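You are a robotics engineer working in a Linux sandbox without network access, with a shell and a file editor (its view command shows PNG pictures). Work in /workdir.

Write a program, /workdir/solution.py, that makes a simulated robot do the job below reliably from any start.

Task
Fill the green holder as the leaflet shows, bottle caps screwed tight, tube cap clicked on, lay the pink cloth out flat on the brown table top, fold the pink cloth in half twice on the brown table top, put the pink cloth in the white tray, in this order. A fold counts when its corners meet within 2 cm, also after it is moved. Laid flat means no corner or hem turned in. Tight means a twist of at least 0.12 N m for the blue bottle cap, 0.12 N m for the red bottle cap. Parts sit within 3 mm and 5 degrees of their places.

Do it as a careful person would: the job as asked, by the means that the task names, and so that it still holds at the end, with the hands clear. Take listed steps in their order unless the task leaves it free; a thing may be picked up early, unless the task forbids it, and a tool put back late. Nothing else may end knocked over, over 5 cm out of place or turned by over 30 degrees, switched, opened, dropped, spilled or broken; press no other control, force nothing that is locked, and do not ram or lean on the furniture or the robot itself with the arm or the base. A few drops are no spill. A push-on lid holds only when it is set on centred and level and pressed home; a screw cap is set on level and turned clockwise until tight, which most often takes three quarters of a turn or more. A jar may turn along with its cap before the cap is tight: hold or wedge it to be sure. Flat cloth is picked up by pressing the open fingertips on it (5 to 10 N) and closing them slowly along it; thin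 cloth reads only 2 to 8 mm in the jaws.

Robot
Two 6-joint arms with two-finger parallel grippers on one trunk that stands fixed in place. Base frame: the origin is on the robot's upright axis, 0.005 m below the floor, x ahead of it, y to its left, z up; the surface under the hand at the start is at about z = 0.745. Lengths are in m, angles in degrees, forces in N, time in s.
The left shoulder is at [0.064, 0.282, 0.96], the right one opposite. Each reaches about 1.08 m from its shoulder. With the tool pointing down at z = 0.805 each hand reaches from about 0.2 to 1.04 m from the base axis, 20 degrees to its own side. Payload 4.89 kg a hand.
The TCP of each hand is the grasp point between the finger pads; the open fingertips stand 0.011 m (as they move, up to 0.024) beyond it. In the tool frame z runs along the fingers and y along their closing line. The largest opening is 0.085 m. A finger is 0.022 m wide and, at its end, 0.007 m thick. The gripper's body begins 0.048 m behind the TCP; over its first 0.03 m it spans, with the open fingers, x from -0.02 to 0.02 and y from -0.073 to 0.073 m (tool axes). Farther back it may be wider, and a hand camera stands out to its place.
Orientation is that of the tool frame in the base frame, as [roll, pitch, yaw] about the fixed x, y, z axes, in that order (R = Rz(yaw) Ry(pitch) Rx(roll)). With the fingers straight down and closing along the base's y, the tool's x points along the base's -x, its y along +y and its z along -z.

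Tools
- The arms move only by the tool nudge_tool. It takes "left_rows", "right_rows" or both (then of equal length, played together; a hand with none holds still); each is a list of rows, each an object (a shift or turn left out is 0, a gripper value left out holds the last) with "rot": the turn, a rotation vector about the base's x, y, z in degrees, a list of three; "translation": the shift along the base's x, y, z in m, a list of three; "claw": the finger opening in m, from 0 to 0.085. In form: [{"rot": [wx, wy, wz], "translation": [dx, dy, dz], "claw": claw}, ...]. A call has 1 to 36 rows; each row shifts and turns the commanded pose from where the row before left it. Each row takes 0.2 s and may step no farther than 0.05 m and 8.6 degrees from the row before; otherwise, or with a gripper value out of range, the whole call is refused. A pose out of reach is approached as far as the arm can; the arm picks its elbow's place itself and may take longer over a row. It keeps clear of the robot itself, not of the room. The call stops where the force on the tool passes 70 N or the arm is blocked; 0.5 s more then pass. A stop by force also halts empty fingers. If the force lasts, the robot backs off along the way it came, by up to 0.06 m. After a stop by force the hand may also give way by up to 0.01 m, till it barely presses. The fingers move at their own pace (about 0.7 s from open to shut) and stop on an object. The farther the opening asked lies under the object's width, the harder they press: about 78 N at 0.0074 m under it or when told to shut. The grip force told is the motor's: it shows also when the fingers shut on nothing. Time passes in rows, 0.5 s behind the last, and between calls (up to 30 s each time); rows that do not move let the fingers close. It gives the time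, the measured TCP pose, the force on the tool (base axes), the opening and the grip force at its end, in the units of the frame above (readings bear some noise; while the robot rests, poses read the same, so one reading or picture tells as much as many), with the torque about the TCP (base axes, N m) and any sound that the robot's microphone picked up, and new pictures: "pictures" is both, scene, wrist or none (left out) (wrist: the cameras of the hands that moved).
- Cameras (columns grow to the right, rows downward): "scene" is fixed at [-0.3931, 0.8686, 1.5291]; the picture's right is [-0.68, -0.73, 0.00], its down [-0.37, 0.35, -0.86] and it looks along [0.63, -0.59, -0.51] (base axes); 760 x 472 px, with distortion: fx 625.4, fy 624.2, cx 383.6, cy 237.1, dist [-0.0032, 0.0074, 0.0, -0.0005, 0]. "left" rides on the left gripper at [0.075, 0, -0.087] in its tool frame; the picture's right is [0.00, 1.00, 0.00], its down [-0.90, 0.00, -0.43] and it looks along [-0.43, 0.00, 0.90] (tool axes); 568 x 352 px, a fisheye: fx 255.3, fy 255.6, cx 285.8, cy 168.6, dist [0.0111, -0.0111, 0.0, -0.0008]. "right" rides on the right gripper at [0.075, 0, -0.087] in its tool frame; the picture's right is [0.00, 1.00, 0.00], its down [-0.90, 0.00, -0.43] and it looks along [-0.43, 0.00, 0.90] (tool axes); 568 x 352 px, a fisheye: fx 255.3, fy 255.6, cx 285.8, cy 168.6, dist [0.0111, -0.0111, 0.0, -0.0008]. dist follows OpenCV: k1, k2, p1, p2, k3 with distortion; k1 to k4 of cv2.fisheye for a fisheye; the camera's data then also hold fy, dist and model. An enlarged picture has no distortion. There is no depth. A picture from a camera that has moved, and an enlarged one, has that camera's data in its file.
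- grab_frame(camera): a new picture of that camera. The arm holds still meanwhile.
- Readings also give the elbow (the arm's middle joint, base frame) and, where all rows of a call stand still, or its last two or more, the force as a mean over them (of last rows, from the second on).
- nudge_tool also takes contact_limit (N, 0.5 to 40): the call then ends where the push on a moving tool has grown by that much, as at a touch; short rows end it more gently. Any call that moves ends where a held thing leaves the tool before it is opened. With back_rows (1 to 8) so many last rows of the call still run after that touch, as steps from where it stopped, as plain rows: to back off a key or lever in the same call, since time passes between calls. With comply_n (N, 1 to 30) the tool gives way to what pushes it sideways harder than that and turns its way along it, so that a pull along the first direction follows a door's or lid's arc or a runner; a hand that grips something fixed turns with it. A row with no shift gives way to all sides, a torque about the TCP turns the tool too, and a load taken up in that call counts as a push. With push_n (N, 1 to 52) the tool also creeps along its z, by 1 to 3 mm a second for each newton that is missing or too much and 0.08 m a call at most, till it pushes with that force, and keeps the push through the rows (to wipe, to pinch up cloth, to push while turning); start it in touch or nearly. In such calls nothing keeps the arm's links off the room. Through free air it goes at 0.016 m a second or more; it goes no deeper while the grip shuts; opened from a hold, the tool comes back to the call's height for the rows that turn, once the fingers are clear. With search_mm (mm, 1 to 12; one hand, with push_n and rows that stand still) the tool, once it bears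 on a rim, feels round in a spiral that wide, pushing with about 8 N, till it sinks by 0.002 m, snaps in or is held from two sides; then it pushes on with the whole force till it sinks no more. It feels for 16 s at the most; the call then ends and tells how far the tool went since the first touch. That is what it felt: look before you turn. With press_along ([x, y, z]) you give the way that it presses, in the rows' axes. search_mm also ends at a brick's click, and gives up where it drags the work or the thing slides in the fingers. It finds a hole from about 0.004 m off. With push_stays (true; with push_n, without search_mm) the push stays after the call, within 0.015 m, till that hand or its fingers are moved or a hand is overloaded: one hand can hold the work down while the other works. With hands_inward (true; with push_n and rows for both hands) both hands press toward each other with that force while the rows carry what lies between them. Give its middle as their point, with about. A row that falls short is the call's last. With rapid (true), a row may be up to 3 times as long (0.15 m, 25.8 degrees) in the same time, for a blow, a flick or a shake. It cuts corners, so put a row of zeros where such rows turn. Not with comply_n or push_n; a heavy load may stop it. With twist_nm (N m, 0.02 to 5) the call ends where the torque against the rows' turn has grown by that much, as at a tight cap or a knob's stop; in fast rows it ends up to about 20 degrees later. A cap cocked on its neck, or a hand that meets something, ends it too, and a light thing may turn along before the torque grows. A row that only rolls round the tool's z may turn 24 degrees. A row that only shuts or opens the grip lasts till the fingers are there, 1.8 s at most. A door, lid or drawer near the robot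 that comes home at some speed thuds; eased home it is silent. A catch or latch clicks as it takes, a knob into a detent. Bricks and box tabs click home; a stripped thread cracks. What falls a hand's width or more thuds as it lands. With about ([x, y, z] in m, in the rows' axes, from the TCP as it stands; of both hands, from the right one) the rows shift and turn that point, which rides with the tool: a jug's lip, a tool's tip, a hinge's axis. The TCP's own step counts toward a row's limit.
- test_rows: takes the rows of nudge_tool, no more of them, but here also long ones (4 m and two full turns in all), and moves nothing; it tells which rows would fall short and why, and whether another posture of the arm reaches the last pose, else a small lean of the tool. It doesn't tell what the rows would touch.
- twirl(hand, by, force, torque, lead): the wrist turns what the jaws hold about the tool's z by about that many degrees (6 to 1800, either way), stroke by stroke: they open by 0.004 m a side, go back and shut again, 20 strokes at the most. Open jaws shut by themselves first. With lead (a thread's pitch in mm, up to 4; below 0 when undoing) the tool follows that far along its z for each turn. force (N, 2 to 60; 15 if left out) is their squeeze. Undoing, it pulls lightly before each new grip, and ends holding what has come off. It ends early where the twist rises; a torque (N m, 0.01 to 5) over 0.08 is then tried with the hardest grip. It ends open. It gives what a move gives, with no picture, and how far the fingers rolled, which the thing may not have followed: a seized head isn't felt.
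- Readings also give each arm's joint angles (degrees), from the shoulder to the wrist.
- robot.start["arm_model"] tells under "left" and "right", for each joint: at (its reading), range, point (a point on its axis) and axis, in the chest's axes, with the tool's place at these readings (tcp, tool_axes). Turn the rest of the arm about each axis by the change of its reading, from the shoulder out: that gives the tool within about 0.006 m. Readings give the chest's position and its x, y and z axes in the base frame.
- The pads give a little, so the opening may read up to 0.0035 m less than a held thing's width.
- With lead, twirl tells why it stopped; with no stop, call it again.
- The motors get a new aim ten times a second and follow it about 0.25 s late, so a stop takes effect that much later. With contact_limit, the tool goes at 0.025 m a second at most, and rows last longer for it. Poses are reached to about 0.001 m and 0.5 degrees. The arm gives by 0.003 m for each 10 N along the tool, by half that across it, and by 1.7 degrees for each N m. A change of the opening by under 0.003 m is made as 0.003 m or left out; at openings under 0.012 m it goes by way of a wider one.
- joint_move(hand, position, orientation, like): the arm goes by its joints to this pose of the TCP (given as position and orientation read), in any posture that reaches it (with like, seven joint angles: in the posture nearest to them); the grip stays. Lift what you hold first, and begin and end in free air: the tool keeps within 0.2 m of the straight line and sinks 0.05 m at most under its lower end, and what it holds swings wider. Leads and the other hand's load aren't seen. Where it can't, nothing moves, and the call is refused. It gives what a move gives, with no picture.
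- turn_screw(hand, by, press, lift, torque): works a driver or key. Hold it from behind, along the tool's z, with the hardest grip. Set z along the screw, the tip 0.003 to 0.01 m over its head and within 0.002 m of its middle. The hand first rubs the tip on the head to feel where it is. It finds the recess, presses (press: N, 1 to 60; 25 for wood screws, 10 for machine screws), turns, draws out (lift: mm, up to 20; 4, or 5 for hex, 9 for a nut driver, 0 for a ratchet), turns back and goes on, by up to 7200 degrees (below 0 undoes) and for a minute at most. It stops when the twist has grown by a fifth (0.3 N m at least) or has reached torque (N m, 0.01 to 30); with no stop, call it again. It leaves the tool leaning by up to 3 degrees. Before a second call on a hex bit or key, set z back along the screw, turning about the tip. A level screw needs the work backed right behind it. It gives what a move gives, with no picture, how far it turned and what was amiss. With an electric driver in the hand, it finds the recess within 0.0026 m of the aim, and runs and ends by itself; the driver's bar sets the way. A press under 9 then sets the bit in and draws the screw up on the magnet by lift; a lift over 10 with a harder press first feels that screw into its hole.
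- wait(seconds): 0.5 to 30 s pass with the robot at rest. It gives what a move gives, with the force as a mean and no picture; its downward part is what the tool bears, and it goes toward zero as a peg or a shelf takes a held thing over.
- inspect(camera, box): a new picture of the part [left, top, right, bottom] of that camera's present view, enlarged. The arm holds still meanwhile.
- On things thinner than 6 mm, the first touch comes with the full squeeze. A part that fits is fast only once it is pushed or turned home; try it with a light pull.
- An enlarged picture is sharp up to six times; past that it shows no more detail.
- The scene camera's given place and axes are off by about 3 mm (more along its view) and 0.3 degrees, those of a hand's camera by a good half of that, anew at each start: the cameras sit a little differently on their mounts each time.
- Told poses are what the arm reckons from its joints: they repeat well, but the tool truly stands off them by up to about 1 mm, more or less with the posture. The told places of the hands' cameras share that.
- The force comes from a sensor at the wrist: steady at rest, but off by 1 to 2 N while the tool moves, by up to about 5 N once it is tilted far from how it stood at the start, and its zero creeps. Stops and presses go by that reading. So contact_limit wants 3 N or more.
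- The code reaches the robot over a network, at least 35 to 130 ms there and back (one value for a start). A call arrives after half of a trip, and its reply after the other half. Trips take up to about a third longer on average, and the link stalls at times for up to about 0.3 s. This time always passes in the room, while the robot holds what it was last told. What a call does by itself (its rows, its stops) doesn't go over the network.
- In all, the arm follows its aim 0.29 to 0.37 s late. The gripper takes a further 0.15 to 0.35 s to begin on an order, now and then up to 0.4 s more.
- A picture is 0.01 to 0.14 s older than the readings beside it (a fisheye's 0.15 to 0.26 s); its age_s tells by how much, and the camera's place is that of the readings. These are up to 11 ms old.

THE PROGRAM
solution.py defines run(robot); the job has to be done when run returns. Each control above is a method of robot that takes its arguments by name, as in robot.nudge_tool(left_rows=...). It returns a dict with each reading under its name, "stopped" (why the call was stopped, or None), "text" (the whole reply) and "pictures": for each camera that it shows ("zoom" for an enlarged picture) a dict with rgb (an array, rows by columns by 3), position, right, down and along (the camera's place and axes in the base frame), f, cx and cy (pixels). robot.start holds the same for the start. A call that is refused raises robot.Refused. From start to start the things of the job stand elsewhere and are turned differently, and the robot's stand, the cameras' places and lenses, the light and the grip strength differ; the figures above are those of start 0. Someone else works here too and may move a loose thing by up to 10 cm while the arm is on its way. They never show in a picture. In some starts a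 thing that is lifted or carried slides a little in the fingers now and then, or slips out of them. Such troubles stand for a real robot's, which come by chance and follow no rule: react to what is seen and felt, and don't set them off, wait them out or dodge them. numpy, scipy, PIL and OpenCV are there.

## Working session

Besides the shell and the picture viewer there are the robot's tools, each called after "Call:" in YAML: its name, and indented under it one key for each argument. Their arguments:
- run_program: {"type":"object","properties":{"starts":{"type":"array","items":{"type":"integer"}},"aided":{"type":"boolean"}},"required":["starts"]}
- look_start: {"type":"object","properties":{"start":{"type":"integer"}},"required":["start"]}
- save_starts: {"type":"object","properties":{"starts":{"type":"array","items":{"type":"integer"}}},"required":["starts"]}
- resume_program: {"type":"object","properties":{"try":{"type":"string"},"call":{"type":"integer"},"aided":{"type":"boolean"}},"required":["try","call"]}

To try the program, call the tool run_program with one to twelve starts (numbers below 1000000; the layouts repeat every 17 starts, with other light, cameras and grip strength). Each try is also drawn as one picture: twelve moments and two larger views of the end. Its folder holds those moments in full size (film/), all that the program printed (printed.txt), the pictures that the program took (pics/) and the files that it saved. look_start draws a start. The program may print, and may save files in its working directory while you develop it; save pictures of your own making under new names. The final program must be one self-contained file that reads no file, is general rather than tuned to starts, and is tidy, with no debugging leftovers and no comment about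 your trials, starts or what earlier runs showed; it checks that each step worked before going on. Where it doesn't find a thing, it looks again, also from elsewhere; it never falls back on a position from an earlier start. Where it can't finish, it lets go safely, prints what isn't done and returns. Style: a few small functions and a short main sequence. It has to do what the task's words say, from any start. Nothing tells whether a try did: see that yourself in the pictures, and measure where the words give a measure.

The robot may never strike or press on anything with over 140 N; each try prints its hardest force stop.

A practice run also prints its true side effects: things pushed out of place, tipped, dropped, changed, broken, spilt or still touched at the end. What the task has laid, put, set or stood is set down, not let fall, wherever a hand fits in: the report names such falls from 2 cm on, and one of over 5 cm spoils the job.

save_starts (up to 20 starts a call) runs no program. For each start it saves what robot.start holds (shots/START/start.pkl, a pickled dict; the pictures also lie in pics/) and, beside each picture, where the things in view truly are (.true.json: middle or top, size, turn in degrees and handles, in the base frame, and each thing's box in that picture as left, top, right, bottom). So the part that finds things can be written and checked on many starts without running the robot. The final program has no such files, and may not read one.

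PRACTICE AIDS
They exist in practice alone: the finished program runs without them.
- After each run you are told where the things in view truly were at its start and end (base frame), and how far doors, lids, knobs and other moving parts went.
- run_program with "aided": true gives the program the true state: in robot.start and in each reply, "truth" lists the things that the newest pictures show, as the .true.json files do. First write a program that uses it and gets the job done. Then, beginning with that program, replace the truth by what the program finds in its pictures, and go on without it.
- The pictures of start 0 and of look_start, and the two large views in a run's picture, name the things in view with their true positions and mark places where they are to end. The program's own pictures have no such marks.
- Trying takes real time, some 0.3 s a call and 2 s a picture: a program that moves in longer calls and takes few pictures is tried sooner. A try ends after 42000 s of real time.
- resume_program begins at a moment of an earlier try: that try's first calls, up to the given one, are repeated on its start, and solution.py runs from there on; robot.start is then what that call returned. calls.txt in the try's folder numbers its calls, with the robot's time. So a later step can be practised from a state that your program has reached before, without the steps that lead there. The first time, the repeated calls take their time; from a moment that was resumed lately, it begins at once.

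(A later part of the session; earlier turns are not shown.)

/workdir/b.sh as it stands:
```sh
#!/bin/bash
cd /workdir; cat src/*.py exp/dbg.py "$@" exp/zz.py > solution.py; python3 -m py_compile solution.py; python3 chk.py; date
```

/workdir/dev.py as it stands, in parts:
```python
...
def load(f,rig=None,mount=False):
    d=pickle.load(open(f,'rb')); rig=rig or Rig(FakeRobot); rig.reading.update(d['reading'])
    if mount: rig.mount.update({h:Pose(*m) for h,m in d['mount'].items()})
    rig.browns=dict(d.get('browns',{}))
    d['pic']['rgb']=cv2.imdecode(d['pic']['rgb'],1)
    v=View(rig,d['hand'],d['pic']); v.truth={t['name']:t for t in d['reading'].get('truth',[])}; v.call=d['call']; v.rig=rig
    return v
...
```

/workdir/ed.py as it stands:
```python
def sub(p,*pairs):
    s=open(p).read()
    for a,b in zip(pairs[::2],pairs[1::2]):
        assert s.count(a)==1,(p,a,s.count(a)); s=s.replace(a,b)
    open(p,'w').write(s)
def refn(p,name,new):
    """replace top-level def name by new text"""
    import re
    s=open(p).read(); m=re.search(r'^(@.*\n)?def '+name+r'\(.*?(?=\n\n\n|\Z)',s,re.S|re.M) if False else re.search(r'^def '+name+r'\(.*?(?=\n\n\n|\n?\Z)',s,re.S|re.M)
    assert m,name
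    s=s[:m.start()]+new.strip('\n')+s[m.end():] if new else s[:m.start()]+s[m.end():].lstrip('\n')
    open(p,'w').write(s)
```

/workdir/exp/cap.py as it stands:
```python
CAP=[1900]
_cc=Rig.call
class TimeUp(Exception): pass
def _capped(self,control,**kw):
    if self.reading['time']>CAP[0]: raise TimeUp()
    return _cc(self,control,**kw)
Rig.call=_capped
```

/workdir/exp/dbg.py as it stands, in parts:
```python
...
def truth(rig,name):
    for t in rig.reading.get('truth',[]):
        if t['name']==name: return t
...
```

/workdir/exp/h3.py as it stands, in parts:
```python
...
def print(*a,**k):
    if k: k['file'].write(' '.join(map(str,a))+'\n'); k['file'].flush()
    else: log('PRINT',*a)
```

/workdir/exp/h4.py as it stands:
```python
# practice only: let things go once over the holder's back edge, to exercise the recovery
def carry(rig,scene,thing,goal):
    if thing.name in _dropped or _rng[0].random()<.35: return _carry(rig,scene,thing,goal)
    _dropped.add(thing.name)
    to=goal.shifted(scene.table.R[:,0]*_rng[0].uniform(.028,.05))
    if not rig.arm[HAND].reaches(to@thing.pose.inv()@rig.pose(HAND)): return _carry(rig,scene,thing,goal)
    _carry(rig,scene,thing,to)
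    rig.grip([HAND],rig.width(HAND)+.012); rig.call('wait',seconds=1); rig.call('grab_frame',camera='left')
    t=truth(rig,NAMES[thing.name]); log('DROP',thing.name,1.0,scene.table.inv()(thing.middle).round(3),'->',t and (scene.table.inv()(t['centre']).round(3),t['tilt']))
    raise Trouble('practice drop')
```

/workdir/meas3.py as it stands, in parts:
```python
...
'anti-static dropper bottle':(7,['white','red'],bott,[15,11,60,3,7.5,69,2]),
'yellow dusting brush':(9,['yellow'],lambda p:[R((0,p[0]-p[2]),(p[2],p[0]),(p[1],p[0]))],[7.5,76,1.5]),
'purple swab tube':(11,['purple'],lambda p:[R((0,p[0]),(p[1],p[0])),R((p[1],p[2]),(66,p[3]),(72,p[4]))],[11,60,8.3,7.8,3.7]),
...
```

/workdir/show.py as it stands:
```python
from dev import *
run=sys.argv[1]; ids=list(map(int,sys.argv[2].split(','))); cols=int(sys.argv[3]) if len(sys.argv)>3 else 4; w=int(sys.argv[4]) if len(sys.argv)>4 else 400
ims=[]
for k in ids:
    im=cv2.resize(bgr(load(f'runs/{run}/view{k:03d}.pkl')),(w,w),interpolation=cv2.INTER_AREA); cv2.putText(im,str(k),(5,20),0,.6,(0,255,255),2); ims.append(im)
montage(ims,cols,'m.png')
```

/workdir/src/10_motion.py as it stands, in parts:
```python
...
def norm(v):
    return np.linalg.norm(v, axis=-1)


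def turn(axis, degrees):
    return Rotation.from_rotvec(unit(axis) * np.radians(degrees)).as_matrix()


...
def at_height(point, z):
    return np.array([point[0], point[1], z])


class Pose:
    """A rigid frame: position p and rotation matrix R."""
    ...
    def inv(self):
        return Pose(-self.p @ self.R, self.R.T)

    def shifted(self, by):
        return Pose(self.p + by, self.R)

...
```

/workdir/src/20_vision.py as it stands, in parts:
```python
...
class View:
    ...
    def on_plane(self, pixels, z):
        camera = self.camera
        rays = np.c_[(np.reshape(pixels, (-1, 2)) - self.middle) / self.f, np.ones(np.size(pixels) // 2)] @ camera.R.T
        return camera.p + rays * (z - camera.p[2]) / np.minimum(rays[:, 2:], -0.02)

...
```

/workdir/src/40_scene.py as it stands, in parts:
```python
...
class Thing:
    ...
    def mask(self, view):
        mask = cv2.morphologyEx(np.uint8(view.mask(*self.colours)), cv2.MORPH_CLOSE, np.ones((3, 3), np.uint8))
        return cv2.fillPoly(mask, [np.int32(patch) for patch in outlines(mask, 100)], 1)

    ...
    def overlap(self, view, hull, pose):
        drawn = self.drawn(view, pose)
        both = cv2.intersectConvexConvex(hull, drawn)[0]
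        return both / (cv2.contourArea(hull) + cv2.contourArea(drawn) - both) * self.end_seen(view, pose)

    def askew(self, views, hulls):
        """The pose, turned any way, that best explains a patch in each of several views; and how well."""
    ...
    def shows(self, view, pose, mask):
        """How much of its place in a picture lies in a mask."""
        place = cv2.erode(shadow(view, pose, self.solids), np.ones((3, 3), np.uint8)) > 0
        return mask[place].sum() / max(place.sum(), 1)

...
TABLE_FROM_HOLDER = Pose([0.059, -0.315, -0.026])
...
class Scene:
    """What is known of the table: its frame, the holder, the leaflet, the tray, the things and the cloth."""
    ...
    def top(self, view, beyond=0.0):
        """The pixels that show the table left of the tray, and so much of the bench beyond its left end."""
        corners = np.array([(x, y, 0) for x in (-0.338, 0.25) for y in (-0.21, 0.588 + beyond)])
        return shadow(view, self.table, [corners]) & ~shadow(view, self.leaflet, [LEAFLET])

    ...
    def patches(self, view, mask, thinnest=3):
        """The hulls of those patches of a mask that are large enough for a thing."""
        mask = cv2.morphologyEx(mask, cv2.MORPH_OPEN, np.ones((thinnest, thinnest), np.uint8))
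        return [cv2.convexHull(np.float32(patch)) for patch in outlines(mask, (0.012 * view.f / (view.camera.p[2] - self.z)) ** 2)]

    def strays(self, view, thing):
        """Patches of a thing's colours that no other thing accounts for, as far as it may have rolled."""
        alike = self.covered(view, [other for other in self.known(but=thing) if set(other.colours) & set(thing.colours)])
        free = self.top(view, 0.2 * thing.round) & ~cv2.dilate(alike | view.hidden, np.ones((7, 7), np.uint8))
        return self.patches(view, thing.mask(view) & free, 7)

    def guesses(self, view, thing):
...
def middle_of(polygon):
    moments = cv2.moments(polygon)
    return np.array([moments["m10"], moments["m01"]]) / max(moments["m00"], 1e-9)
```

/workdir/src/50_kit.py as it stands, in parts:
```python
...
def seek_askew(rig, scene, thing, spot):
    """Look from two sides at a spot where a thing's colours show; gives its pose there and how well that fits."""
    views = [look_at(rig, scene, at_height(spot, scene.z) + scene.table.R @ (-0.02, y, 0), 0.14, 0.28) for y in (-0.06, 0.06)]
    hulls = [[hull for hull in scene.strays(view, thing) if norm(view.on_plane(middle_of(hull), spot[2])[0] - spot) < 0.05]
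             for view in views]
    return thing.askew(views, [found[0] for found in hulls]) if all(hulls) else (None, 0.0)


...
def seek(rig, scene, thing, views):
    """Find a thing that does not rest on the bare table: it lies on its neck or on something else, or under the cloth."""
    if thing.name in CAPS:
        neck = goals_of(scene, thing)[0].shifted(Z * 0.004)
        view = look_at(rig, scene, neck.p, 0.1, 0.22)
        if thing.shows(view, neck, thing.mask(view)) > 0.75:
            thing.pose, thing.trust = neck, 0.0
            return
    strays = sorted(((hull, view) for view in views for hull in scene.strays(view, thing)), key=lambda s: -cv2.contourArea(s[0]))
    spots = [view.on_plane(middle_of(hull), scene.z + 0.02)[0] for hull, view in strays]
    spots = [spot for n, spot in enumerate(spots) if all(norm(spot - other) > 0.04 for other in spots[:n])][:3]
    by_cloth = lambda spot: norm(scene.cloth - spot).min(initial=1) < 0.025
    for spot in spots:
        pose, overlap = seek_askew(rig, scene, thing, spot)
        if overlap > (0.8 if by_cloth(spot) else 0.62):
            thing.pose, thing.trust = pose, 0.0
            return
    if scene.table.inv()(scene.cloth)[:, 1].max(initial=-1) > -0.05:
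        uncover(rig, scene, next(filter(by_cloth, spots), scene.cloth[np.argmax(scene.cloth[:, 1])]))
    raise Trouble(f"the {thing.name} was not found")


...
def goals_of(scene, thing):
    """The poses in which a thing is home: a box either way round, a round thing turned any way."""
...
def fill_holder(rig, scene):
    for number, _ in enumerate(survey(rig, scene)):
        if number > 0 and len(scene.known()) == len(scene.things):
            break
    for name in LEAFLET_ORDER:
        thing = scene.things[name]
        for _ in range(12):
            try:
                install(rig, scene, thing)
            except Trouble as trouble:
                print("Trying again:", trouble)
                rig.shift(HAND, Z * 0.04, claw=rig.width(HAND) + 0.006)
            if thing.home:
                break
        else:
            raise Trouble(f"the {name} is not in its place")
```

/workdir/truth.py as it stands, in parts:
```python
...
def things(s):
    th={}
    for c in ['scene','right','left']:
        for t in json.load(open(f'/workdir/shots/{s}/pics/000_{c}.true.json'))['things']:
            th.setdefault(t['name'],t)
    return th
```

```bash
cd /workdir && sed -n 1,150p src/40_scene.py
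```

```text
# ---------------------------------------------------------------- the things and the holder

def turned(*profile):
    """Sections of a round body from (z, radius) pairs."""
    return [(z, r, r, r) for z, r in profile]


def rounded(a, b, height, r):
    """Sections of a box with rounded edges."""
    steps = ((0, 1), (0.3 * r, 0.3), (r, 0), (height - r, 0), (height - 0.3 * r, 0.3), (height, 1))
    return [(z, a - r * inset, b - r * inset, r * (1 - inset) + 0.1) for z, inset in steps]


def distance_to(sections, points):
    """About how far points (in the body's frame) are outside a body."""
    z, *sizes = np.array(sections, float).T / 1000
    a, b, r = (np.interp(points[:, 2], z, size) for size in sizes)
    corner = abs(points[:, :2]) - np.c_[a - r, b - r]
    out = np.c_[norm(np.maximum(corner, 0)) + np.minimum(corner.max(axis=1), 0) - r,
                np.maximum(z[0] - points[:, 2], points[:, 2] - z[-1])]
    return norm(np.maximum(out, 0)) + np.minimum(out.max(axis=1), 0)


class Thing:
    """A loose part: convex bodies round its z axis, from its foot up, and where it was seen last.

    It is held at the height hold, squeezed by give (mm). A dark end is not fitted; it only tells how the thing lies.
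    """

    def __init__(self, name, colours, bodies, hold, dark_end=None, give=4):
        self.name, self.colours, self.hold, self.give = name, colours, hold / 1000, give / 1000
        self.bodies, self.dark_end = bodies + [dark_end] * bool(dark_end), dark_end
        self.solids = [solid(body) for body in bodies]
        self.coloured, self.corners = np.concatenate(self.solids), np.concatenate([solid(body) for body in self.bodies])
        self.points = np.concatenate([spread(solid(body)) for body in self.bodies])
        self.half = np.array(bodies[0])[:, 1:3].max(axis=0) / 1000
        self.round, self.height = np.ptp(self.half) < 0.002, self.corners[:, 2].max()
        self.pose, self.trust, self.home = None, 0.0, False

    @property
    def upright(self):
        return self.pose.R[2, 2] > 0.97

    @property
    def middle(self):
        return self.pose(Z * self.height / 2)

    def mask(self, view):
        mask = cv2.morphologyEx(np.uint8(view.mask(*self.colours)), cv2.MORPH_CLOSE, np.ones((3, 3), np.uint8))
        return cv2.fillPoly(mask, [np.int32(patch) for patch in outlines(mask, 100)], 1)

    def fit(self, view, pose, freedom, hidden=0):
        return fit(view, self.mask(view), lambda at: silhouette(view, at, self.solids), pose, freedom, view.hidden | hidden)

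    def resting(self, R):
        """Its pose, turned so, on a level surface with its middle over the origin."""
        return Pose(at_height(-R[:, 2] * self.height / 2, -np.min(self.corners @ R[2])), R)

    def rests(self):
        """The ways it can lie on a level surface: for each face, its poses all the way round."""
        for R in [np.eye(3), turn(X, 90)] + [turn(Y, 90)] * (not self.round):
            yaws = [0] if self.round and R[2, 2] > 0.5 else range(0, 360, 12)
            yield [self.resting(turn(Z, yaw) @ R) for yaw in yaws]

    def laid_over(self, view, hull, pose):
        """A pose shifted to lie under a patch of a picture, and how well the two overlap."""
        for _ in range(2):
            middles = view.on_plane([middle_of(hull), middle_of(self.drawn(view, pose))], pose(self.coloured)[:, 2].mean())
            pose = pose.shifted(middles[0] - middles[1])
        return pose, self.overlap(view, hull, pose)

    def drawn(self, view, pose):
        return cv2.convexHull(np.float32(view.pixels(pose(self.coloured))))

    def overlap(self, view, hull, pose):
        drawn = self.drawn(view, pose)
        both = cv2.intersectConvexConvex(hull, drawn)[0]
        return both / (cv2.contourArea(hull) + cv2.contourArea(drawn) - both) * self.end_seen(view, pose)

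    def askew(self, views, hulls):
        """The pose, turned any way, that best explains a patch in each of several views; and how well."""
        rays = [unit(view.on_plane(middle_of(hull), 0)[0] - view.camera.p) for view, hull in zip(views, hulls)]
        across = [np.eye(3) - np.outer(ray, ray) for ray in rays]
        middle = np.linalg.solve(sum(across), sum(each @ view.camera.p for each, view in zip(across, views)))
        placed = lambda u: Pose(middle).varied(u * np.repeat([0.02, 1], 3)) @ Pose(-Z * self.coloured[:, 2].max() / 2)
        misfit = lambda u: 1 - np.mean([self.overlap(view, hull, placed(u)) for view, hull in zip(views, hulls)])
        starts = sorted(np.c_[np.zeros((300, 3)), Rotation.random(300, 0).as_rotvec()], key=misfit)[:4]
        best = min((minimize(misfit, u, method="Nelder-Mead", options={"initial_simplex": u + 0.2 * np.eye(7, 6), "maxfev": 300})
                    for u in starts), key=lambda result: result.fun)
        return placed(best.x), 1 - best.fun

    def shows(self, view, pose, mask):
        """How much of its place in a picture lies in a mask."""
        place = cv2.erode(shadow(view, pose, self.solids), np.ones((3, 3), np.uint8)) > 0
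        return mask[place].sum() / max(place.sum(), 1)

    def sighting(self, view, guess):
        """The fitted pose on the table, and how far outline and colours bear it out."""
        pose, share = self.fit(view, guess, ANY_PLACE)
        tint = self.shows(view, pose, self.mask(view)) ** 0.5 * min(1, self.shows(view, pose, view.mask(self.colours[0])) / 0.3)
        whole = view.holds(view.pixels(pose(self.coloured))).mean()
        return pose, share * tint * whole * self.end_seen(view, pose) * (1 if self.dark_end or pose.R[2, 2] > 0.9 else 0.9)

    def hollow(self, view):
        """Whether the middle of a cap's upper end is darker than its rim."""
        rim, middle = (sample(view.light, view.pixels(ring(self.pose(Z * self.height), r))[None]).mean() for r in (0.0098, 0.004))
        return rim - middle > 0.12

    def end_seen(self, view, pose):
        """A factor from 0.75 to 1 for how well a dark end shows where this pose puts it."""
        if not self.dark_end:
            return 1.0
        spots = view.pixels(pose(np.outer(np.linspace(0.72, 0.92, 6) * self.height, Z)))
        return 0.75 + 0.25 * np.mean((sample(view.light, spots[None]) < -0.4) & view.holds(spots))


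def make_things():
    neck = [turned((61.5, 7.5), (70.5, 7.5), (74.5, 3.6)), turned((74, 3.7), (81, 1.9))]
    screw_cap = [turned((0, 11.3), (19.3, 11.3), (22.7, 9.6))]
    return {thing.name: thing for thing in (
        Thing("cleaner bottle", ("white", "blue", "teal"), [rounded(19, 12, 62, 4)] + neck, 47),
        Thing("anti-static bottle", ("white", "red", "orange"), [rounded(15, 11, 62, 4)] + neck, 47),
        Thing("block", ("teal",), [rounded(14, 20, 52.4, 3)], 39, give=9),
        Thing("blower", ("orange",), [turned((0, 11), (7, 16.6), (20, 18.3), (34, 19), (46, 17.6), (53, 12.6), (61, 4.5))],
              38, turned((61, 4.2), (92, 1.8)), give=8),
        Thing("tube", ("purple",), [turned((0, 11), (61, 11)), turned((61, 8.4), (66, 7.8), (72, 3.4))], 48),
        Thing("brush", ("yellow",), [[(0, 6.2, 5.4, 4), (2, 8, 7, 5.5), (75, 8, 7, 5.5)]], 64, turned((75, 6.5), (115, 7.5))),
        Thing("blue cap", ("blue",), screw_cap, 14),
        Thing("red cap", ("red",), screw_cap, 14),
        Thing("tube cap", ("white",), [turned((0, 11.4), (15.8, 11.4))], 13))}


# The holder's frame lies in the middle of its top, with the labelled front toward -x.
HOLDER = [(-26, 31, 126, 0), (0, 31, 126, 0)]
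POCKETS = {"cleaner bottle": (98, 12.7, 19.7, 0), "anti-static bottle": (52, 11.7, 15.7, 0),
           "brush": (18, 8.7, 8.7, 8.7), "tube": (-12, 11.7, 11.7, 11.7),
           "blower": (-54, 19.7, 19.7, 19.7), "block": (-101, 20.7, 14.7, 0)}
POCKET_DEPTH = 0.022
TABLE_FROM_HOLDER = Pose([0.059, -0.315, -0.026])
# The leaflet's frame lies in the middle of its foot; it leans back toward +x.
LEAFLET = np.array([(x, y, z) for x, z in ((-0.006, 0), (0.11, 0.28), (0.4, 0.28), (0.4, 0)) for y in (-0.225, 0.225)])
TRAY, TRAY_RIM, TRAY_Y = 0.22, 0.02, -0.33
ANY_PLACE = (0.01, 0.01, 0, 0, 0, 10)


def holder_rims():
    loops = [solid(HOLDER[1:])[::-1]] + [solid([(0, *size)], Y * y / 1000) for y, *size in POCKETS.values()]
    return np.concatenate([around(loop, loop, 0.002) for loop in loops])
```

```bash
cd /workdir && python3 show.py 107_start180 34,35,37,40,39,42 3 480 2>&1 | tail -2; grep -E "^\[(13[0-9]|14[0-9]|15[0-4])\]" runs/107_start180/log.txt | grep -v nudge | cut -c1-200
```

```text
[130] DROP brush 1.0 [-0.025  0.333  0.094] -> (array([-0.02 ,  0.332,  0.084]), 4)
[130] PRINT Trying again: practice drop
[133]   SCENE v 24 block:0.18 blower:0.57 tube:0.79 brush:0.00 tube c:0.70
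[135]   SCENE v 25 block:0.99 blower:0.45 tube:1.00 tube c:1.00
[137]   SCENE v 26 block:0.79 blower:0.92 tube:0.98 tube c:0.94
[139]   SCENE v 27 block:0.63 blower:0.93 tube:1.00 tube c:0.97
[141]   SCENE v 28 block:0.99 blower:0.74 tube:1.00 tube c:1.00
[143]   SCENE v 29 block:1.00 blower:0.59 tube:0.80 tube c:0.80
[145]   SCENE v 30 block:0.80 blower:0.47 tube:0.64 brush:0.62L tube c:0.64
[147]   SCENE v 31 block:0.64 blower:0.38 tube:0.51 brush:0.00L tube c:0.51
[149]   SCENE v 32 block:0.51 blower:0.92 tube:0.41 tube c:0.99
[151]   SCENE v 33 block:0.41 blower:0.91 tube:0.33 tube c:0.79
[151] >> seek
```

View /workdir/m.png

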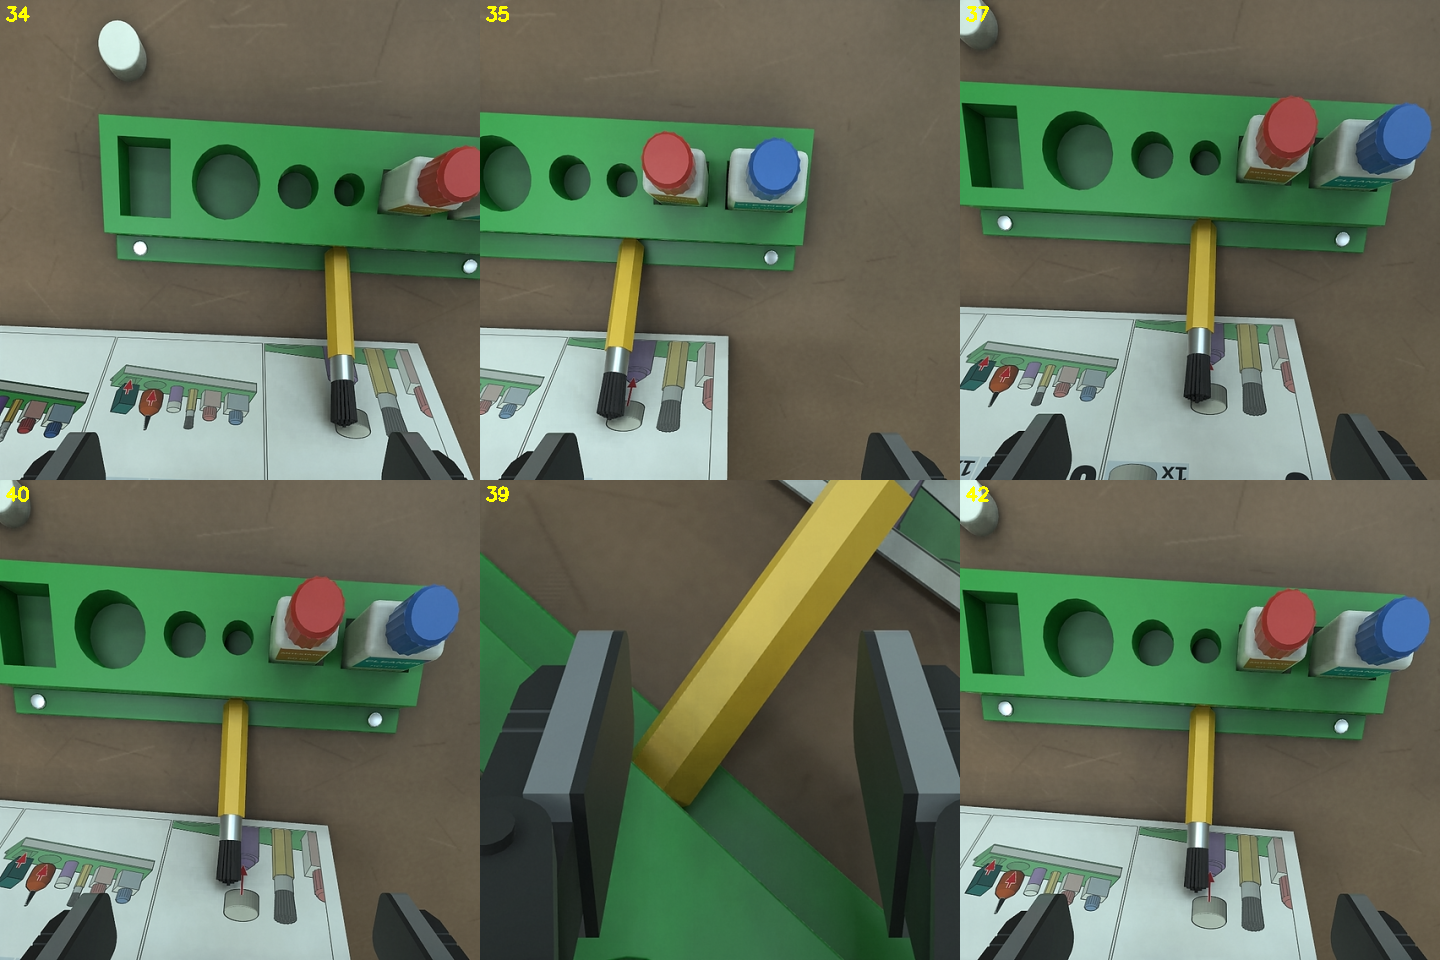

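```bash
cd /workdir && cat show.py; ls *.py; cat src/20_vision.py
```

```text
from dev import *
run=sys.argv[1]; ids=list(map(int,sys.argv[2].split(','))); cols=int(sys.argv[3]) if len(sys.argv)>3 else 4; w=int(sys.argv[4]) if len(sys.argv)>4 else 400
ims=[]
for k in ids:
    im=cv2.resize(bgr(load(f'runs/{run}/view{k:03d}.pkl')),(w,w),interpolation=cv2.INTER_AREA); cv2.putText(im,str(k),(5,20),0,.6,(0,255,255),2); ims.append(im)
montage(ims,cols,'m.png')
bias.py
chk.py
cm.py
colstat.py
crop.py
cs.py
cz.py
dev.py
dr.py
ed.py
ev.py
fl.py
flatpos.py
fz.py
hues.py
lm.py
meas2.py
meas3.py
meas_holder.py
miss.py
mont.py
nz.py
pk.py
sh.py
sh2.py
show.py
sl.py
solution.py
stk.py
t1.py
t2.py
t3.py
t4.py
t5.py
t6.py
t7.py
t8.py
t9.py
t_blunt.py
t_grip.py
t_leaf.py
t_leaf2.py
t_rank.py
t_reach.py
t_set.py
t_step.py
tabs.py
tg.py
thin.py
truth.py


# ---------------------------------------------------------------- pictures

# Hues as (log red/green, log blue/green), counted from the hue of the brown table top; shade deepens them.
HUES = {"brown": [(0, 0), (-0.04, 0.06)], "white": [(-0.22, 0.24), (-0.17, 0.13), (-0.28, 0.08)],
        "pink": [(0.03, 0.32), (0.1, 0.23)], "yellow": [(-0.06, -0.55), (0, -1.1)], "orange": [(0.48, -0.62), (0.5, -1.0)],
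        "red": [(0.5, 0.2), (0.85, -0.15), (0.92, -0.55)], "purple": [(0.08, 0.7), (0.33, 1.05)],
        "blue": [(-0.52, 0.65), (-0.7, 0.85)], "teal": [(-0.83, 0.28)], "green": [(-0.55, -0.05), (-0.95, -0.3)]}
COLOURS = list(HUES) + ["black"]
CAMERA = Pose([0.075, 0, -0.087], np.c_[Y, unit([-0.9026, 0, -0.4305]), unit([-0.4305, 0, 0.9026])])
FREE_VIEW = 17.0


class View:
    """An enlarged (distortion-free) picture of a hand camera, with the colour of each pixel."""

    def __init__(self, rig, hand, picture):
        self.mount, self.hand = rig.mount, hand
        self.tool, self.opening = rig.pose(hand), rig.width(hand)
        axes = np.c_[picture["right"], picture["down"], picture["along"]]
        self.told = Pose(picture["position"], Rotation.from_matrix(axes).as_matrix())
        self.f, self.middle = picture["f"], np.array([picture["cx"], picture["cy"]])
        self.rgb = np.asarray(picture["rgb"], np.float32)
        self.shape = self.rgb.shape[:2]
        self.hidden = shadow(self, self.tool, fingers(self.opening))
        self.classify(rig.browns)

    @property
    def camera(self):
        return self.told @ self.mount[self.hand]

    def classify(self, browns):
        logs = np.log(cv2.GaussianBlur(self.rgb, (0, 0), 1.0) + 4)
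        tones = np.dstack([logs[..., [0, 2]] - logs[..., [1]], logs.mean(axis=2)])
        some = tones[::4, ::4][self.hidden[::4, ::4] == 0]
        brown = browns.get(self.hand, np.array([0.2, -0.28, 4.5]))
        for reach in (0.1, 0.08) if self.hand in browns else (0.2, 0.14, 0.1, 0.08):
            near = (norm(some[:, :2] - brown[:2]) < reach) & (some[:, 2] > 3.7)
            if near.mean() > 0.06:
                brown = np.median(some[near], axis=0)
        if near.mean() > 0.35:
            browns[self.hand] = brown
        self.hue, self.light = np.float32(tones - brown)[..., :2], tones[..., 2] - brown[2]
        gaps = [np.min([norm(self.hue - np.float32(hue)) for hue in hues], axis=0) for hues in HUES.values()]
        self.colours = np.argmin(gaps, axis=0)
        dark = self.light < np.where(self.mask("white"), -0.55, -1.0)
        self.colours[dark & self.mask("brown", "white", "pink")] = COLOURS.index("black")

    def mask(self, *names):
        return np.isin(self.colours, [COLOURS.index(name) for name in names])

    def pixels(self, points):
        local = self.camera.inv()(points)
        return local[..., :2] / np.maximum(local[..., 2:], 1e-3) * self.f + self.middle

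    def on_plane(self, pixels, z):
        camera = self.camera
        rays = np.c_[(np.reshape(pixels, (-1, 2)) - self.middle) / self.f, np.ones(np.size(pixels) // 2)] @ camera.R.T
        return camera.p + rays * (z - camera.p[2]) / np.minimum(rays[:, 2:], -0.02)

    def holds(self, pixels, margin=2):
        return np.all((pixels >= margin) & (pixels < np.array(self.shape[::-1]) - 1 - margin), axis=-1)


def picture(rig, hand, points):
    """An enlarged picture that takes in the given points, as far as the camera sees them."""
    lens = rig.robot.start["pictures"][hand]
    local = (rig.pose(hand) @ CAMERA).inv()(points)
    angle = np.minimum(np.arctan2(norm(local[:, :2]), local[:, 2]), 1.0)
    spots = unit(local[:, :2]) * angle[:, None] * lens["f"] + [lens["cx"], lens["cy"]]
    size = np.array(lens["rgb"].shape[1::-1])
    low = np.clip(spots.min(axis=0), 0, size - 60)
    high = np.clip(spots.max(axis=0), low + 60, size)
    reply = rig.call("inspect", camera=hand, box=[int(v) for v in (*low, *high)])
    return View(rig, hand, reply["pictures"]["zoom"])


def ring(centre, radius):
    return np.array([centre + radius * level(angle) for angle in range(0, 360, 30)])


def viewpoint(arm, target, height, side=180.0):
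    """A reachable hand pose whose camera sees the target, clear of the fingers, from about overhead."""
    for back in np.arange(0, 0.6, 0.02):
        eye = target + height * Z + back * unit(at_height(arm.base - target, 0))
        along = unit(target - eye)
        right = unit(np.cross(along, level(side)))
        pose = Pose(eye, turn(right, -FREE_VIEW) @ np.c_[right, np.cross(along, right), along]) @ CAMERA.inv()
        if arm.reaches(pose):
            return pose
    raise Trouble("a place to look at is out of reach")


def outlines(mask, least):
    """Outer contours of the mask's patches of at least so many pixels, the largest first."""
    found = cv2.findContours(mask.astype(np.uint8), cv2.RETR_EXTERNAL, cv2.CHAIN_APPROX_NONE)[0]
    found = sorted(found, key=cv2.contourArea, reverse=True)
    return [each[:, 0].astype(float) for each in found if cv2.contourArea(each) >= least]
```

```bash
cd /workdir && cat dev.py; cat t_leaf2.py; grep -E "TABLE|LEAFLET" runs/107_start180/log.txt
```

```text
import glob,pickle,sys
for _f in sorted(glob.glob('/workdir/src/*.py')): exec(compile(open(_f).read(),_f,'exec'))
np.set_printoptions(precision=4,suppress=True,linewidth=200)
_start=pickle.load(open('/workdir/shots/0/start.pkl','rb'))
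class FakeRobot: start=_start
def load(f,rig=None,mount=False):
    d=pickle.load(open(f,'rb')); rig=rig or Rig(FakeRobot); rig.reading.update(d['reading'])
    if mount: rig.mount.update({h:Pose(*m) for h,m in d['mount'].items()})
    rig.browns=dict(d.get('browns',{}))
    d['pic']['rgb']=cv2.imdecode(d['pic']['rgb'],1)
    v=View(rig,d['hand'],d['pic']); v.truth={t['name']:t for t in d['reading'].get('truth',[])}; v.call=d['call']; v.rig=rig
    return v
def bgr(v): return np.ascontiguousarray(v.rgb[...,::-1]).astype(np.uint8)
PAL=np.array([[60,90,120],[255,255,255],[200,160,255],[0,255,255],[0,128,255],[0,0,255],[200,0,150],[255,0,0],[160,160,0],[0,200,0],[0,0,0]],np.uint8)
def montage(ims,cols,out,w=None):
    if w: ims=[cv2.resize(i,(w,w*i.shape[0]//i.shape[1]),interpolation=cv2.INTER_AREA) for i in ims]
    ims=ims+[np.zeros_like(ims[0])]*(-len(ims)%cols)
    cv2.imwrite(out,np.vstack([np.hstack(ims[i:i+cols]) for i in range(0,len(ims),cols)]))
from dev import *
import re
ims=[];seen=set()
for f in sorted(glob.glob('runs/*/log.txt'))[::-1]:
    L=open(f).read(); m=re.search(r'TABLE (\[.*?\]) (\S+) mount',L); s=int(f.split('start')[1].split('/')[0])
    if not m or s in seen or f<"runs/083": continue
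    seen.add(s); T=Pose(eval(m[1]),turn(Z,float(m[2])))
    v=load(f[:-7]+'view000.pkl'); t=v.truth.get('wiping kit leaflet')
    if not t: continue
    F=T.inv()@Pose(t['centre'],turn(Z,t['yaw']+90))
    import time; t0=time.time(); F=find_leaflet(v,T).inv()@T@F@Pose(-X*0.0965); print(s,F.p[:2].round(3),round(heading(F.R[:,0]),1),round(time.time()-t0,1),end=" | ")
[13] TABLE [0.77311, -0.08076, 0.73596] -2.72 mount [0.00014, 0.00063, 0.00208]
[13] LEAFLET [0.0012 0.019 ] -1.3
```

```bash
cd /workdir && python3 - <<'EOF'
from ed import *
sub('src/40_scene.py','''    def askew(self, views, hulls):
        """The pose, turned any way, that best explains a patch in each of several views; and how well."""''','''    def askew(self, views, hulls, floor):
        """The pose over a floor, turned any way, that best explains a patch in each of several views; and how well."""''',
'''        misfit = lambda u: 1 - np.mean([self.overlap(view, hull, placed(u)) for view, hull in zip(views, hulls)])
''','''        sunk = lambda u: max(0, floor - 0.004 - placed(u)(self.corners)[:, 2].min())
        misfit = lambda u: 1 - np.mean([self.overlap(view, hull, placed(u)) for view, hull in zip(views, hulls)]) + 10 * sunk(u)
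''')
sub('src/50_kit.py','[found[0] for found in hulls])','[found[0] for found in hulls], scene.z)')
EOF
cat > t_ask.py <<'EOF'
from dev import *
T=Pose([0.77311, -0.08076, 0.73596],turn(Z,-2.72)); s=Scene(T@TABLE_FROM_HOLDER.inv())
vs=[load(f'runs/107_start180/view{k:03d}.pkl',mount=True) for k in (34,35)]
t=vs[0].truth['wiping kit leaflet']; s.leaflet=Pose(at_height(t['centre'],s.z),turn(Z,t['yaw']+90))@Pose(-X*0.0965)
th=s.things['brush']; print(vs[0].truth['yellow dusting brush'])
for hs in ([s.strays(v,th) for v in vs],[s.patches(v,th.mask(v),7) for v in vs]):
    print([[int(cv2.contourArea(h)) for h in x] for x in hs])
    p,o=th.askew(vs,[h[0] for h in hs],s.z); print(p(Z*th.height/2),p.R[:,2],o)
EOF
python3 t_ask.py
```

```text
{'name': 'yellow dusting brush', 'centre': [0.811, 0.252, 0.778], 'size': [0.014, 0.016, 0.115], 'yaw': 106.0, 'tilt': 54, 'foot_top_z': [0.736, 0.821]}
[[3073], [3144]]
[0.8044 0.2522 0.7745] [ 0.7643 -0.0442  0.6433] 0.6273374756325172
[[4089], [4221]]
[0.8114 0.2517 0.7777] [ 0.8233 -0.0426  0.566 ] 0.8581446085194511
```

```bash
cd /workdir && python3 - <<'EOF'
from ed import *
sub('src/40_scene.py','''as far as it may have rolled."""''','''as far as it may have rolled or lean."""''',
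'''        free = self.top(view, 0.2 * thing.round) & ~cv2.dilate(alike | view.hidden, np.ones((7, 7), np.uint8))
        return self.patches(view, thing.mask(view) & free, 7)
''','''        mask = thing.mask(view) & ~cv2.dilate(alike | view.hidden, np.ones((7, 7), np.uint8))
        on_top = mask & self.top(view, 0.2 * thing.round)
        return self.patches(view, on_top if "white" in thing.colours else np.uint8(ndimage.binary_propagation(on_top, mask=mask)), 7)
''')
EOF
python3 t_ask.py; ./b.sh exp/k0.py exp/c0.py exp/h1.py exp/cap.py exp/h3.py exp/h4.py
```

```text
{'name': 'yellow dusting brush', 'centre': [0.811, 0.252, 0.778], 'size': [0.014, 0.016, 0.115], 'yaw': 106.0, 'tilt': 54, 'foot_top_z': [0.736, 0.821]}
[[4089], [4221]]
[0.8114 0.2517 0.7777] [ 0.8233 -0.0426  0.566 ] 0.8581446085194511
[[4089], [4221]]
[0.8114 0.2517 0.7777] [ 0.8233 -0.0426  0.566 ] 0.8581446085194511
UNDEF {'corners', 'z'}
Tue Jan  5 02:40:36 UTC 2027
```

Call:
run_program:
  starts: [180,171]
  aided: true

```text
start 180: the program ran to its end; ended at 830 s after 385 calls; force stops 0; side effects: none; picture: runs/108_start180/film.png
truly, at the start (base frame, m): cleaner dropper bottle middle [0.646, 0.278, 0.777], turned -122.0 degrees; anti-static dropper bottle middle [0.571, 0.332, 0.777], turned -171.0 degrees; yellow dusting brush middle [0.522, 0.293, 0.744], turned 90.0 degrees; purple swab tube middle [0.527, 0.206, 0.773], turned 81.0 degrees; orange dust blower middle [0.648, -0.017, 0.783], turned -34.0 degrees; teal polishing block middle [0.588, 0.444, 0.763], turned 143.0 degrees; blue bottle cap middle [0.576, 0.174, 0.748], turned -175.0 degrees; red bottle cap middle [0.555, 0.037, 0.748], turned -148.0 degrees; white tube cap middle [0.656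, 0.124, 0.745], turned 1.0 degrees; pink cloth middle [0.658, -0.137, 0.753], its own corners [[0.667, -0.08, 0.738], [0.727, -0.158, 0.738], [0.715, -0.253, 0.738], [0.602, -0.123, 0.742]], 29% lying open; brown table top top [0.774, -0.081, 0.737], turned -93.0 degrees; tray top [0.607, -0.403, 0.741], turned -93.0 degrees; white tray middle [0.607, -0.403, 0.747], turned -93.0 degrees
truly, at the end (base frame, m): cleaner dropper bottle middle [0.734, 0.334, 0.781], turned -94.0 degrees; anti-static dropper bottle middle [0.732, 0.289, 0.781], turned -95.0 degrees; yellow dusting brush middle [0.73, 0.254, 0.798], turned 102.0 degrees; purple swab tube middle [0.729, 0.225, 0.777], turned 5.0 degrees; orange dust blower middle [0.648, -0.017, 0.783], turned -34.0 degrees; teal polishing block middle [0.588, 0.444, 0.763], turned 143.0 degrees; blue bottle cap middle [0.734, 0.334, 0.815], turned -71.0 degrees; red bottle cap middle [0.732, 0.289, 0.815], turned 106.0 degrees; white tube cap middle [0.622, 0.107, 0.745], turned 135.0 degrees; pink cloth middle [0.658, -0.137, 0.753], its own corners [[0.667, -0.08, 0.738], [0.727, -0.158, 0.738], [0.715, -0.253, 0.738], [0.602, -0.123, 0.742]], 29% lying open; tray top [0.607, -0.403, 0.741], turned -93.0 degrees; white tray middle [0.607, -0.403, 0.747], turned -93.0 degrees

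start 171: the program ran to its end; ended at 1138 s after 489 calls; force stops 0; side effects: none; picture: runs/108_start171/film.png
truly, at the start (base frame, m): cleaner dropper bottle middle [0.771, 0.395, 0.785], turned 53.0 degrees; anti-static dropper bottle middle [0.764, 0.035, 0.785], turned 130.0 degrees; yellow dusting brush middle [0.66, 0.276, 0.752], turned 93.0 degrees; purple swab tube middle [0.85, 0.028, 0.781], turned 88.0 degrees; orange dust blower middle [0.682, -0.021, 0.791], turned 74.0 degrees; teal polishing block middle [0.735, 0.113, 0.771], turned -5.0 degrees; blue bottle cap middle [0.801, 0.093, 0.756], turned -146.0 degrees; red bottle cap middle [0.761, -0.029, 0.756], turned -161.0 degrees; white tube cap middle [0.759, 0.241, 0.753], turned -67.0 degrees; pink cloth middle [0.83, -0.057, 0.762], its own corners [[0.853, 0.005, 0.746], [0.889, -0.086, 0.746], [0.856, -0.187, 0.746], [0.777, -0.02, 0.768]], 30% lying open; brown table top top [0.911, -0.059, 0.745], turned -88.0 degrees; tray top [0.773, -0.394, 0.749], turned -88.0 degrees
truly, at the end (base frame, m): cleaner dropper bottle middle [0.837, 0.352, 0.789], turned 93.0 degrees; anti-static dropper bottle middle [0.839, 0.306, 0.789], turned 90.0 degrees; yellow dusting brush middle [0.84, 0.272, 0.806], turned 122.0 degrees; purple swab tube middle [0.841, 0.243, 0.785], turned 147.0 degrees; orange dust blower middle [0.725, 0.093, 0.764], turned -179.0 degrees; teal polishing block middle [0.844, 0.153, 0.775], turned 92.0 degrees; blue bottle cap middle [0.837, 0.352, 0.823], turned -21.0 degrees; red bottle cap middle [0.839, 0.306, 0.823], turned 135.0 degrees; white tube cap middle [0.841, 0.243, 0.819], turned 122.0 degrees; pink cloth middle [0.847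, -0.085, 0.761], its own corners [[0.851, 0.004, 0.746], [0.888, -0.088, 0.746], [0.855, -0.187, 0.746], [0.861, -0.1, 0.777]], 20% lying open; brown table top top [0.911, -0.059, 0.745], turned -88.0 degrees; tray top [0.773, -0.394, 0.749], turned -88.0 degrees; white tray middle [0.773, -0.394, 0.755], turned -88.0 degrees
```

```bash
cd /workdir && for s in 180 171; do echo == $s; grep -E "DROP|PRINT|PRETEND|>> |ASKEW|CRASH" runs/108_start$s/log.txt | cut -c1-200 | tail -n 50; done
```

```text
== 180
[13] >> fill_holder
[46] DROP anti-static bottle 1.0 [-0.015  0.367  0.078] -> (array([-0.015,  0.365,  0.044]), 0)
[46] PRINT Trying again: practice drop
[143] DROP tube cap 1.0 [-0.025  0.303  0.091] -> (array([0.024, 0.254, 0.012]), 89)
[143] PRINT Trying again: practice drop
[162] >> seek
[164] >> plan_aside
[169] PRINT Trying again: the tube cap is not in the jaws
[188] >> seek
[190] >> plan_aside
[195] PRINT Trying again: the tube cap is not in the jaws
[214] >> seek
[216] >> plan_aside
[221] PRINT Trying again: the tube cap is not in the jaws
[240] >> seek
[242] >> plan_aside
[247] PRINT Trying again: the tube cap is not in the jaws
[268] >> seek
[270] >> plan_aside
[275] PRINT Trying again: the tube cap is not in the jaws
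[294] >> seek
[296] >> plan_aside
[301] PRINT Trying again: the tube cap is not in the jaws
[320] >> seek
[322] >> plan_aside
[327] PRINT Trying again: the tube cap is not in the jaws
[346] >> plan_aside
[346] >> drag_free
[349] PRINT Trying again: the hand has no room to take the tube cap
[352] >> plan_aside
[352] >> drag_free
[355] PRINT Trying again: the hand has no room to take the tube cap
[360] >> plan_aside
[371] >> plan_aside
[381] PRINT FAILED the tube cap is not in its place
== 171
[199] PRINT Trying again: the red cap was not found
[229] DROP brush 1.0 [-0.014  0.332  0.094] -> (array([-0.009,  0.331,  0.061]), 5)
[229] PRINT Trying again: practice drop
[234] >> plan_aside
[272] DROP tube 1.0 [-0.025  0.303  0.073] -> (array([-0.022,  0.303,  0.063]), 10)
[272] PRINT Trying again: practice drop
[277] >> plan_aside
[315] DROP tube cap 1.0 [-0.015  0.303  0.092] -> (array([-0.014,  0.303,  0.012]), 0)
[315] PRINT Trying again: practice drop
[320] >> plan_aside
[320] >> drag_free
[323] PRINT Trying again: the hand has no room to take the tube cap
[368] DROP blower 1.0 [-0.023  0.261  0.082] -> (array([-0.015,  0.259,  0.071]), 10)
[368] PRINT Trying again: practice drop
[373] >> plan_aside
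[373] >> drag_free
[376] PRINT Trying again: the hand has no room to take the blower
[379] >> plan_aside
[379] >> drag_free
[382] PRINT Trying again: the hand has no room to take the blower
[385] >> plan_aside
[385] >> drag_free
[388] PRINT Trying again: the hand has no room to take the blower
[391] >> plan_aside
[391] >> drag_free
[394] PRINT Trying again: the hand has no room to take the blower
[413] >> seek
[417] ASKEW blower v 93 [0.9179 0.1739 0.7636] [911.9, 146.5, 768.2] z[0.223, 0.969, -0.103] yaw-12.9 0.95
[417] >> plan_aside
[417] >> drag_free
[420] PRINT Trying again: the hand has no room to take the blower
[439] >> seek
[443] ASKEW blower v 104 [0.9092 0.1403 0.7636] [906.6, 112.0, 763.3] z[0.113, 0.993, 0.017] yaw172.5 0.96
[443] >> plan_aside
[443] >> drag_free
[446] PRINT Trying again: the hand has no room to take the blower
[449] >> plan_aside
[449] >> drag_free
[452] PRINT Trying again: the hand has no room to take the blower
[457] >> plan_aside
[457] >> drag_free
[460] PRINT Trying again: the hand has no room to take the blower
[463] >> plan_aside
[463] >> drag_free
[466] PRINT Trying again: the hand has no room to take the blower
[469] >> plan_aside
[469] >> drag_free
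[472] PRINT Trying again: the hand has no room to take the blower
[475] >> plan_aside
[485] PRINT FAILED the blower is not in its place
```

```bash
cd /workdir && grep -E "^\[(14[3-9]|15[0-9]|16[0-9])\]" runs/108_start180/log.txt | grep -v nudge | cut -c1-220; grep -E "^\[(1[0-9][0-9])\]" runs/108_start171/log.txt | grep -E "DROP|PRINT|>> |ASKEW" | cut -c1-200
```

```text
[143] DROP tube cap 1.0 [-0.025  0.303  0.091] -> (array([0.024, 0.254, 0.012]), 89)
[143] PRINT Trying again: practice drop
[146]   SCENE v 28 block:0.15 blower:0.37 tube c:0.00
[148]   SCENE v 29 block:0.99 blower:0.30
[150]   SCENE v 30 block:0.79 blower:0.90
[152]   SCENE v 31 block:0.63 blower:0.94
[154]   SCENE v 32 block:0.99 blower:0.75
[156]   SCENE v 33 block:0.99 blower:0.60
[158]   SCENE v 34 block:0.79 blower:0.48
[160]   SCENE v 35 block:0.64 blower:0.92
[162]   SCENE v 36 block:0.51 blower:0.91
[162] >> seek
[164] >> plan_aside
[164] PLAN tube cap [728.4, 224.6, 806.0] z[0.0, 0.0, 1.0] yaw-2.7 w0.023 o0.041 take [728.4, 224.6, 832.3] z[0.0, 0.0, -1.0] yaw102.3 0.0096 put [607.7, 227.5, 762.3] z[0.0, 0.0, -1.0] yaw165.0 0.0592 3.2s
[166]   FIT tube cap v 38 0.03 d [3.2 0.3 0. ] [ 0.  0. -0.]
[169] PRINT Trying again: the tube cap is not in the jaws
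[127] DROP blue cap 1.0 [-0.022  0.414  0.105] -> (array([0.065, 0.416, 0.012]), 90)
[127] PRINT Trying again: practice drop
[132] >> plan_aside
[143] >> plan_aside
[186] >> seek
[192] ASKEW red cap v 46 [ 0.7591 -0.0207  0.7636] [760.4, -28.6, 741.8] z[-0.105, 0.17, 0.98] yaw-80.8 0.56
[192] >> uncover
[199] PRINT Trying again: the red cap was not found
```

```bash
cd /workdir && python3 show.py 108_start180 35,37,38 3 560 2>&1 | tail -2
```

```text
(no output)
```

View /workdir/m.png

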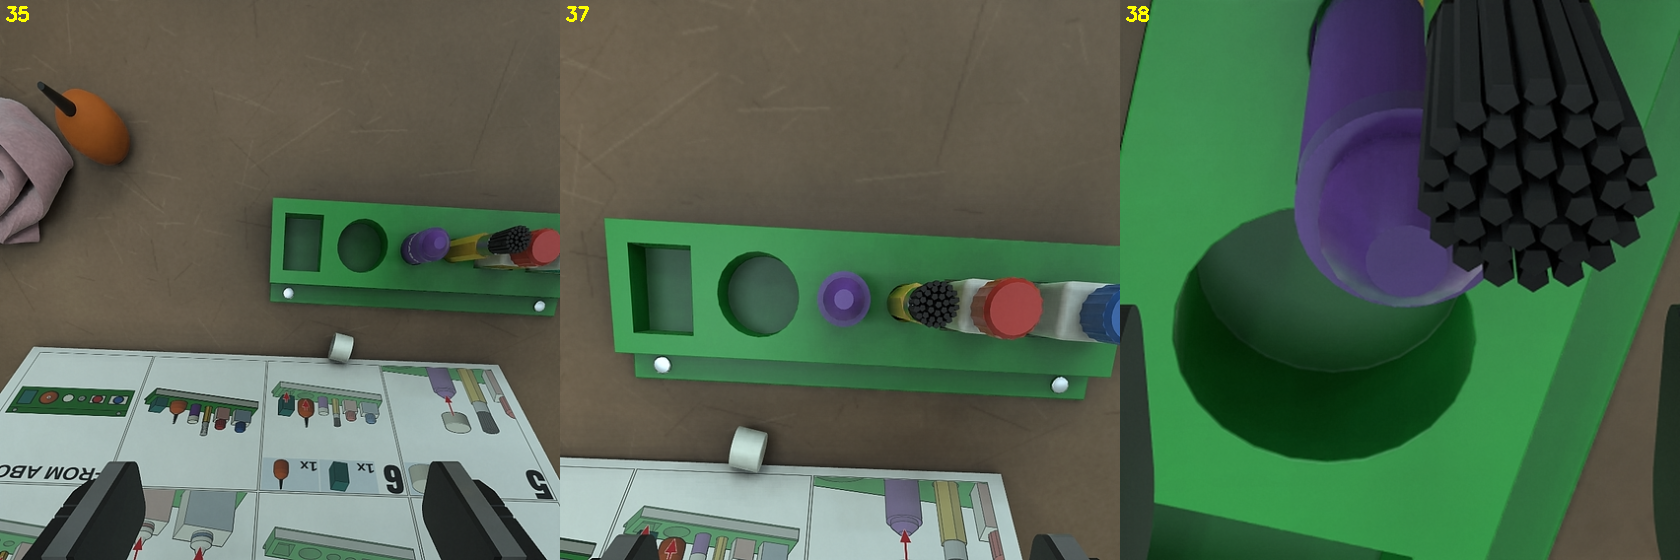

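```bash
cd /workdir && python3 - <<'EOF'
from ed import *
sub('src/50_kit.py','thing.shows(view, neck, thing.mask(view)) > 0.75','thing.shows(view, neck, view.mask(*thing.colours)) > 0.7','for _ in range(12):','for _ in range(24):')
EOF
grep -E "TABLE" runs/108_start180/log.txt
cat > t_ask.py <<'EOF'
from dev import *
T=Pose([0.77311, -0.08076, 0.73596],turn(Z,-2.72)); s=Scene(T@TABLE_FROM_HOLDER.inv())
vs=[load(f'runs/108_start180/view{k:03d}.pkl',mount=True) for k in (35,37)]
t=vs[0].truth['wiping kit leaflet']; s.leaflet=Pose(at_height(t['centre'],s.z),turn(Z,t['yaw']+90))@Pose(-X*0.0965)
for n in ('cleaner bottle','anti-static bottle','tube'): s.things[n].pose=goals_of(s,s.things[n])[0]
th=s.things['tube cap']; print(vs[0].truth['white tube cap'])
neck=goals_of(s,th)[0].shifted(Z*.004); v=vs[1]; print(th.shows(v,neck,th.mask(v)),th.shows(v,neck,v.mask('white')))
hs=[s.strays(v,th) for v in vs]
print([[(int(cv2.contourArea(h)),v.on_plane(middle_of(h),s.z+.02)[0]) for h in x] for x,v in zip(hs,vs)])
c=np.array(vs[0].truth['white tube cap']['centre'])
hs=[[h for h in x if norm(v.on_plane(middle_of(h),s.z+.02)[0]-c)<.05] for x,v in zip(hs,vs)]
p,o=th.askew(vs,[h[0] for h in hs],s.z); print(p(Z*th.height/2),p.R[:,2],o)
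th=s.things['red cap']; neck=goals_of(s,th)[0].shifted(Z*.004); print(th.shows(v,neck,th.mask(v)),th.shows(v,neck,v.mask('red')))
EOF
python3 t_ask.py
```

```text
[13] TABLE [0.77317, -0.08078, 0.73596] -2.73 mount [0.00019, 0.00076, 0.00238]
{'name': 'white tube cap', 'centre': [0.809, 0.172, 0.748], 'size': [0.023, 0.023, 0.016], 'yaw': 169.0, 'tilt': 89, 'foot_top_z': [0.733, 0.763]}
0.8516992790937178 0.09165808444902163
[[(368, array([0.8029, 0.1717, 0.756 ]))], [(2423, array([0.7278, 0.2248, 0.756 ])), (772, array([0.8012, 0.1734, 0.756 ]))]]
[0.8046 0.172  0.7446] [-0.9801 -0.0876 -0.1781] 0.6778636477415366
0.8390486725663717 0.8387721238938053
```

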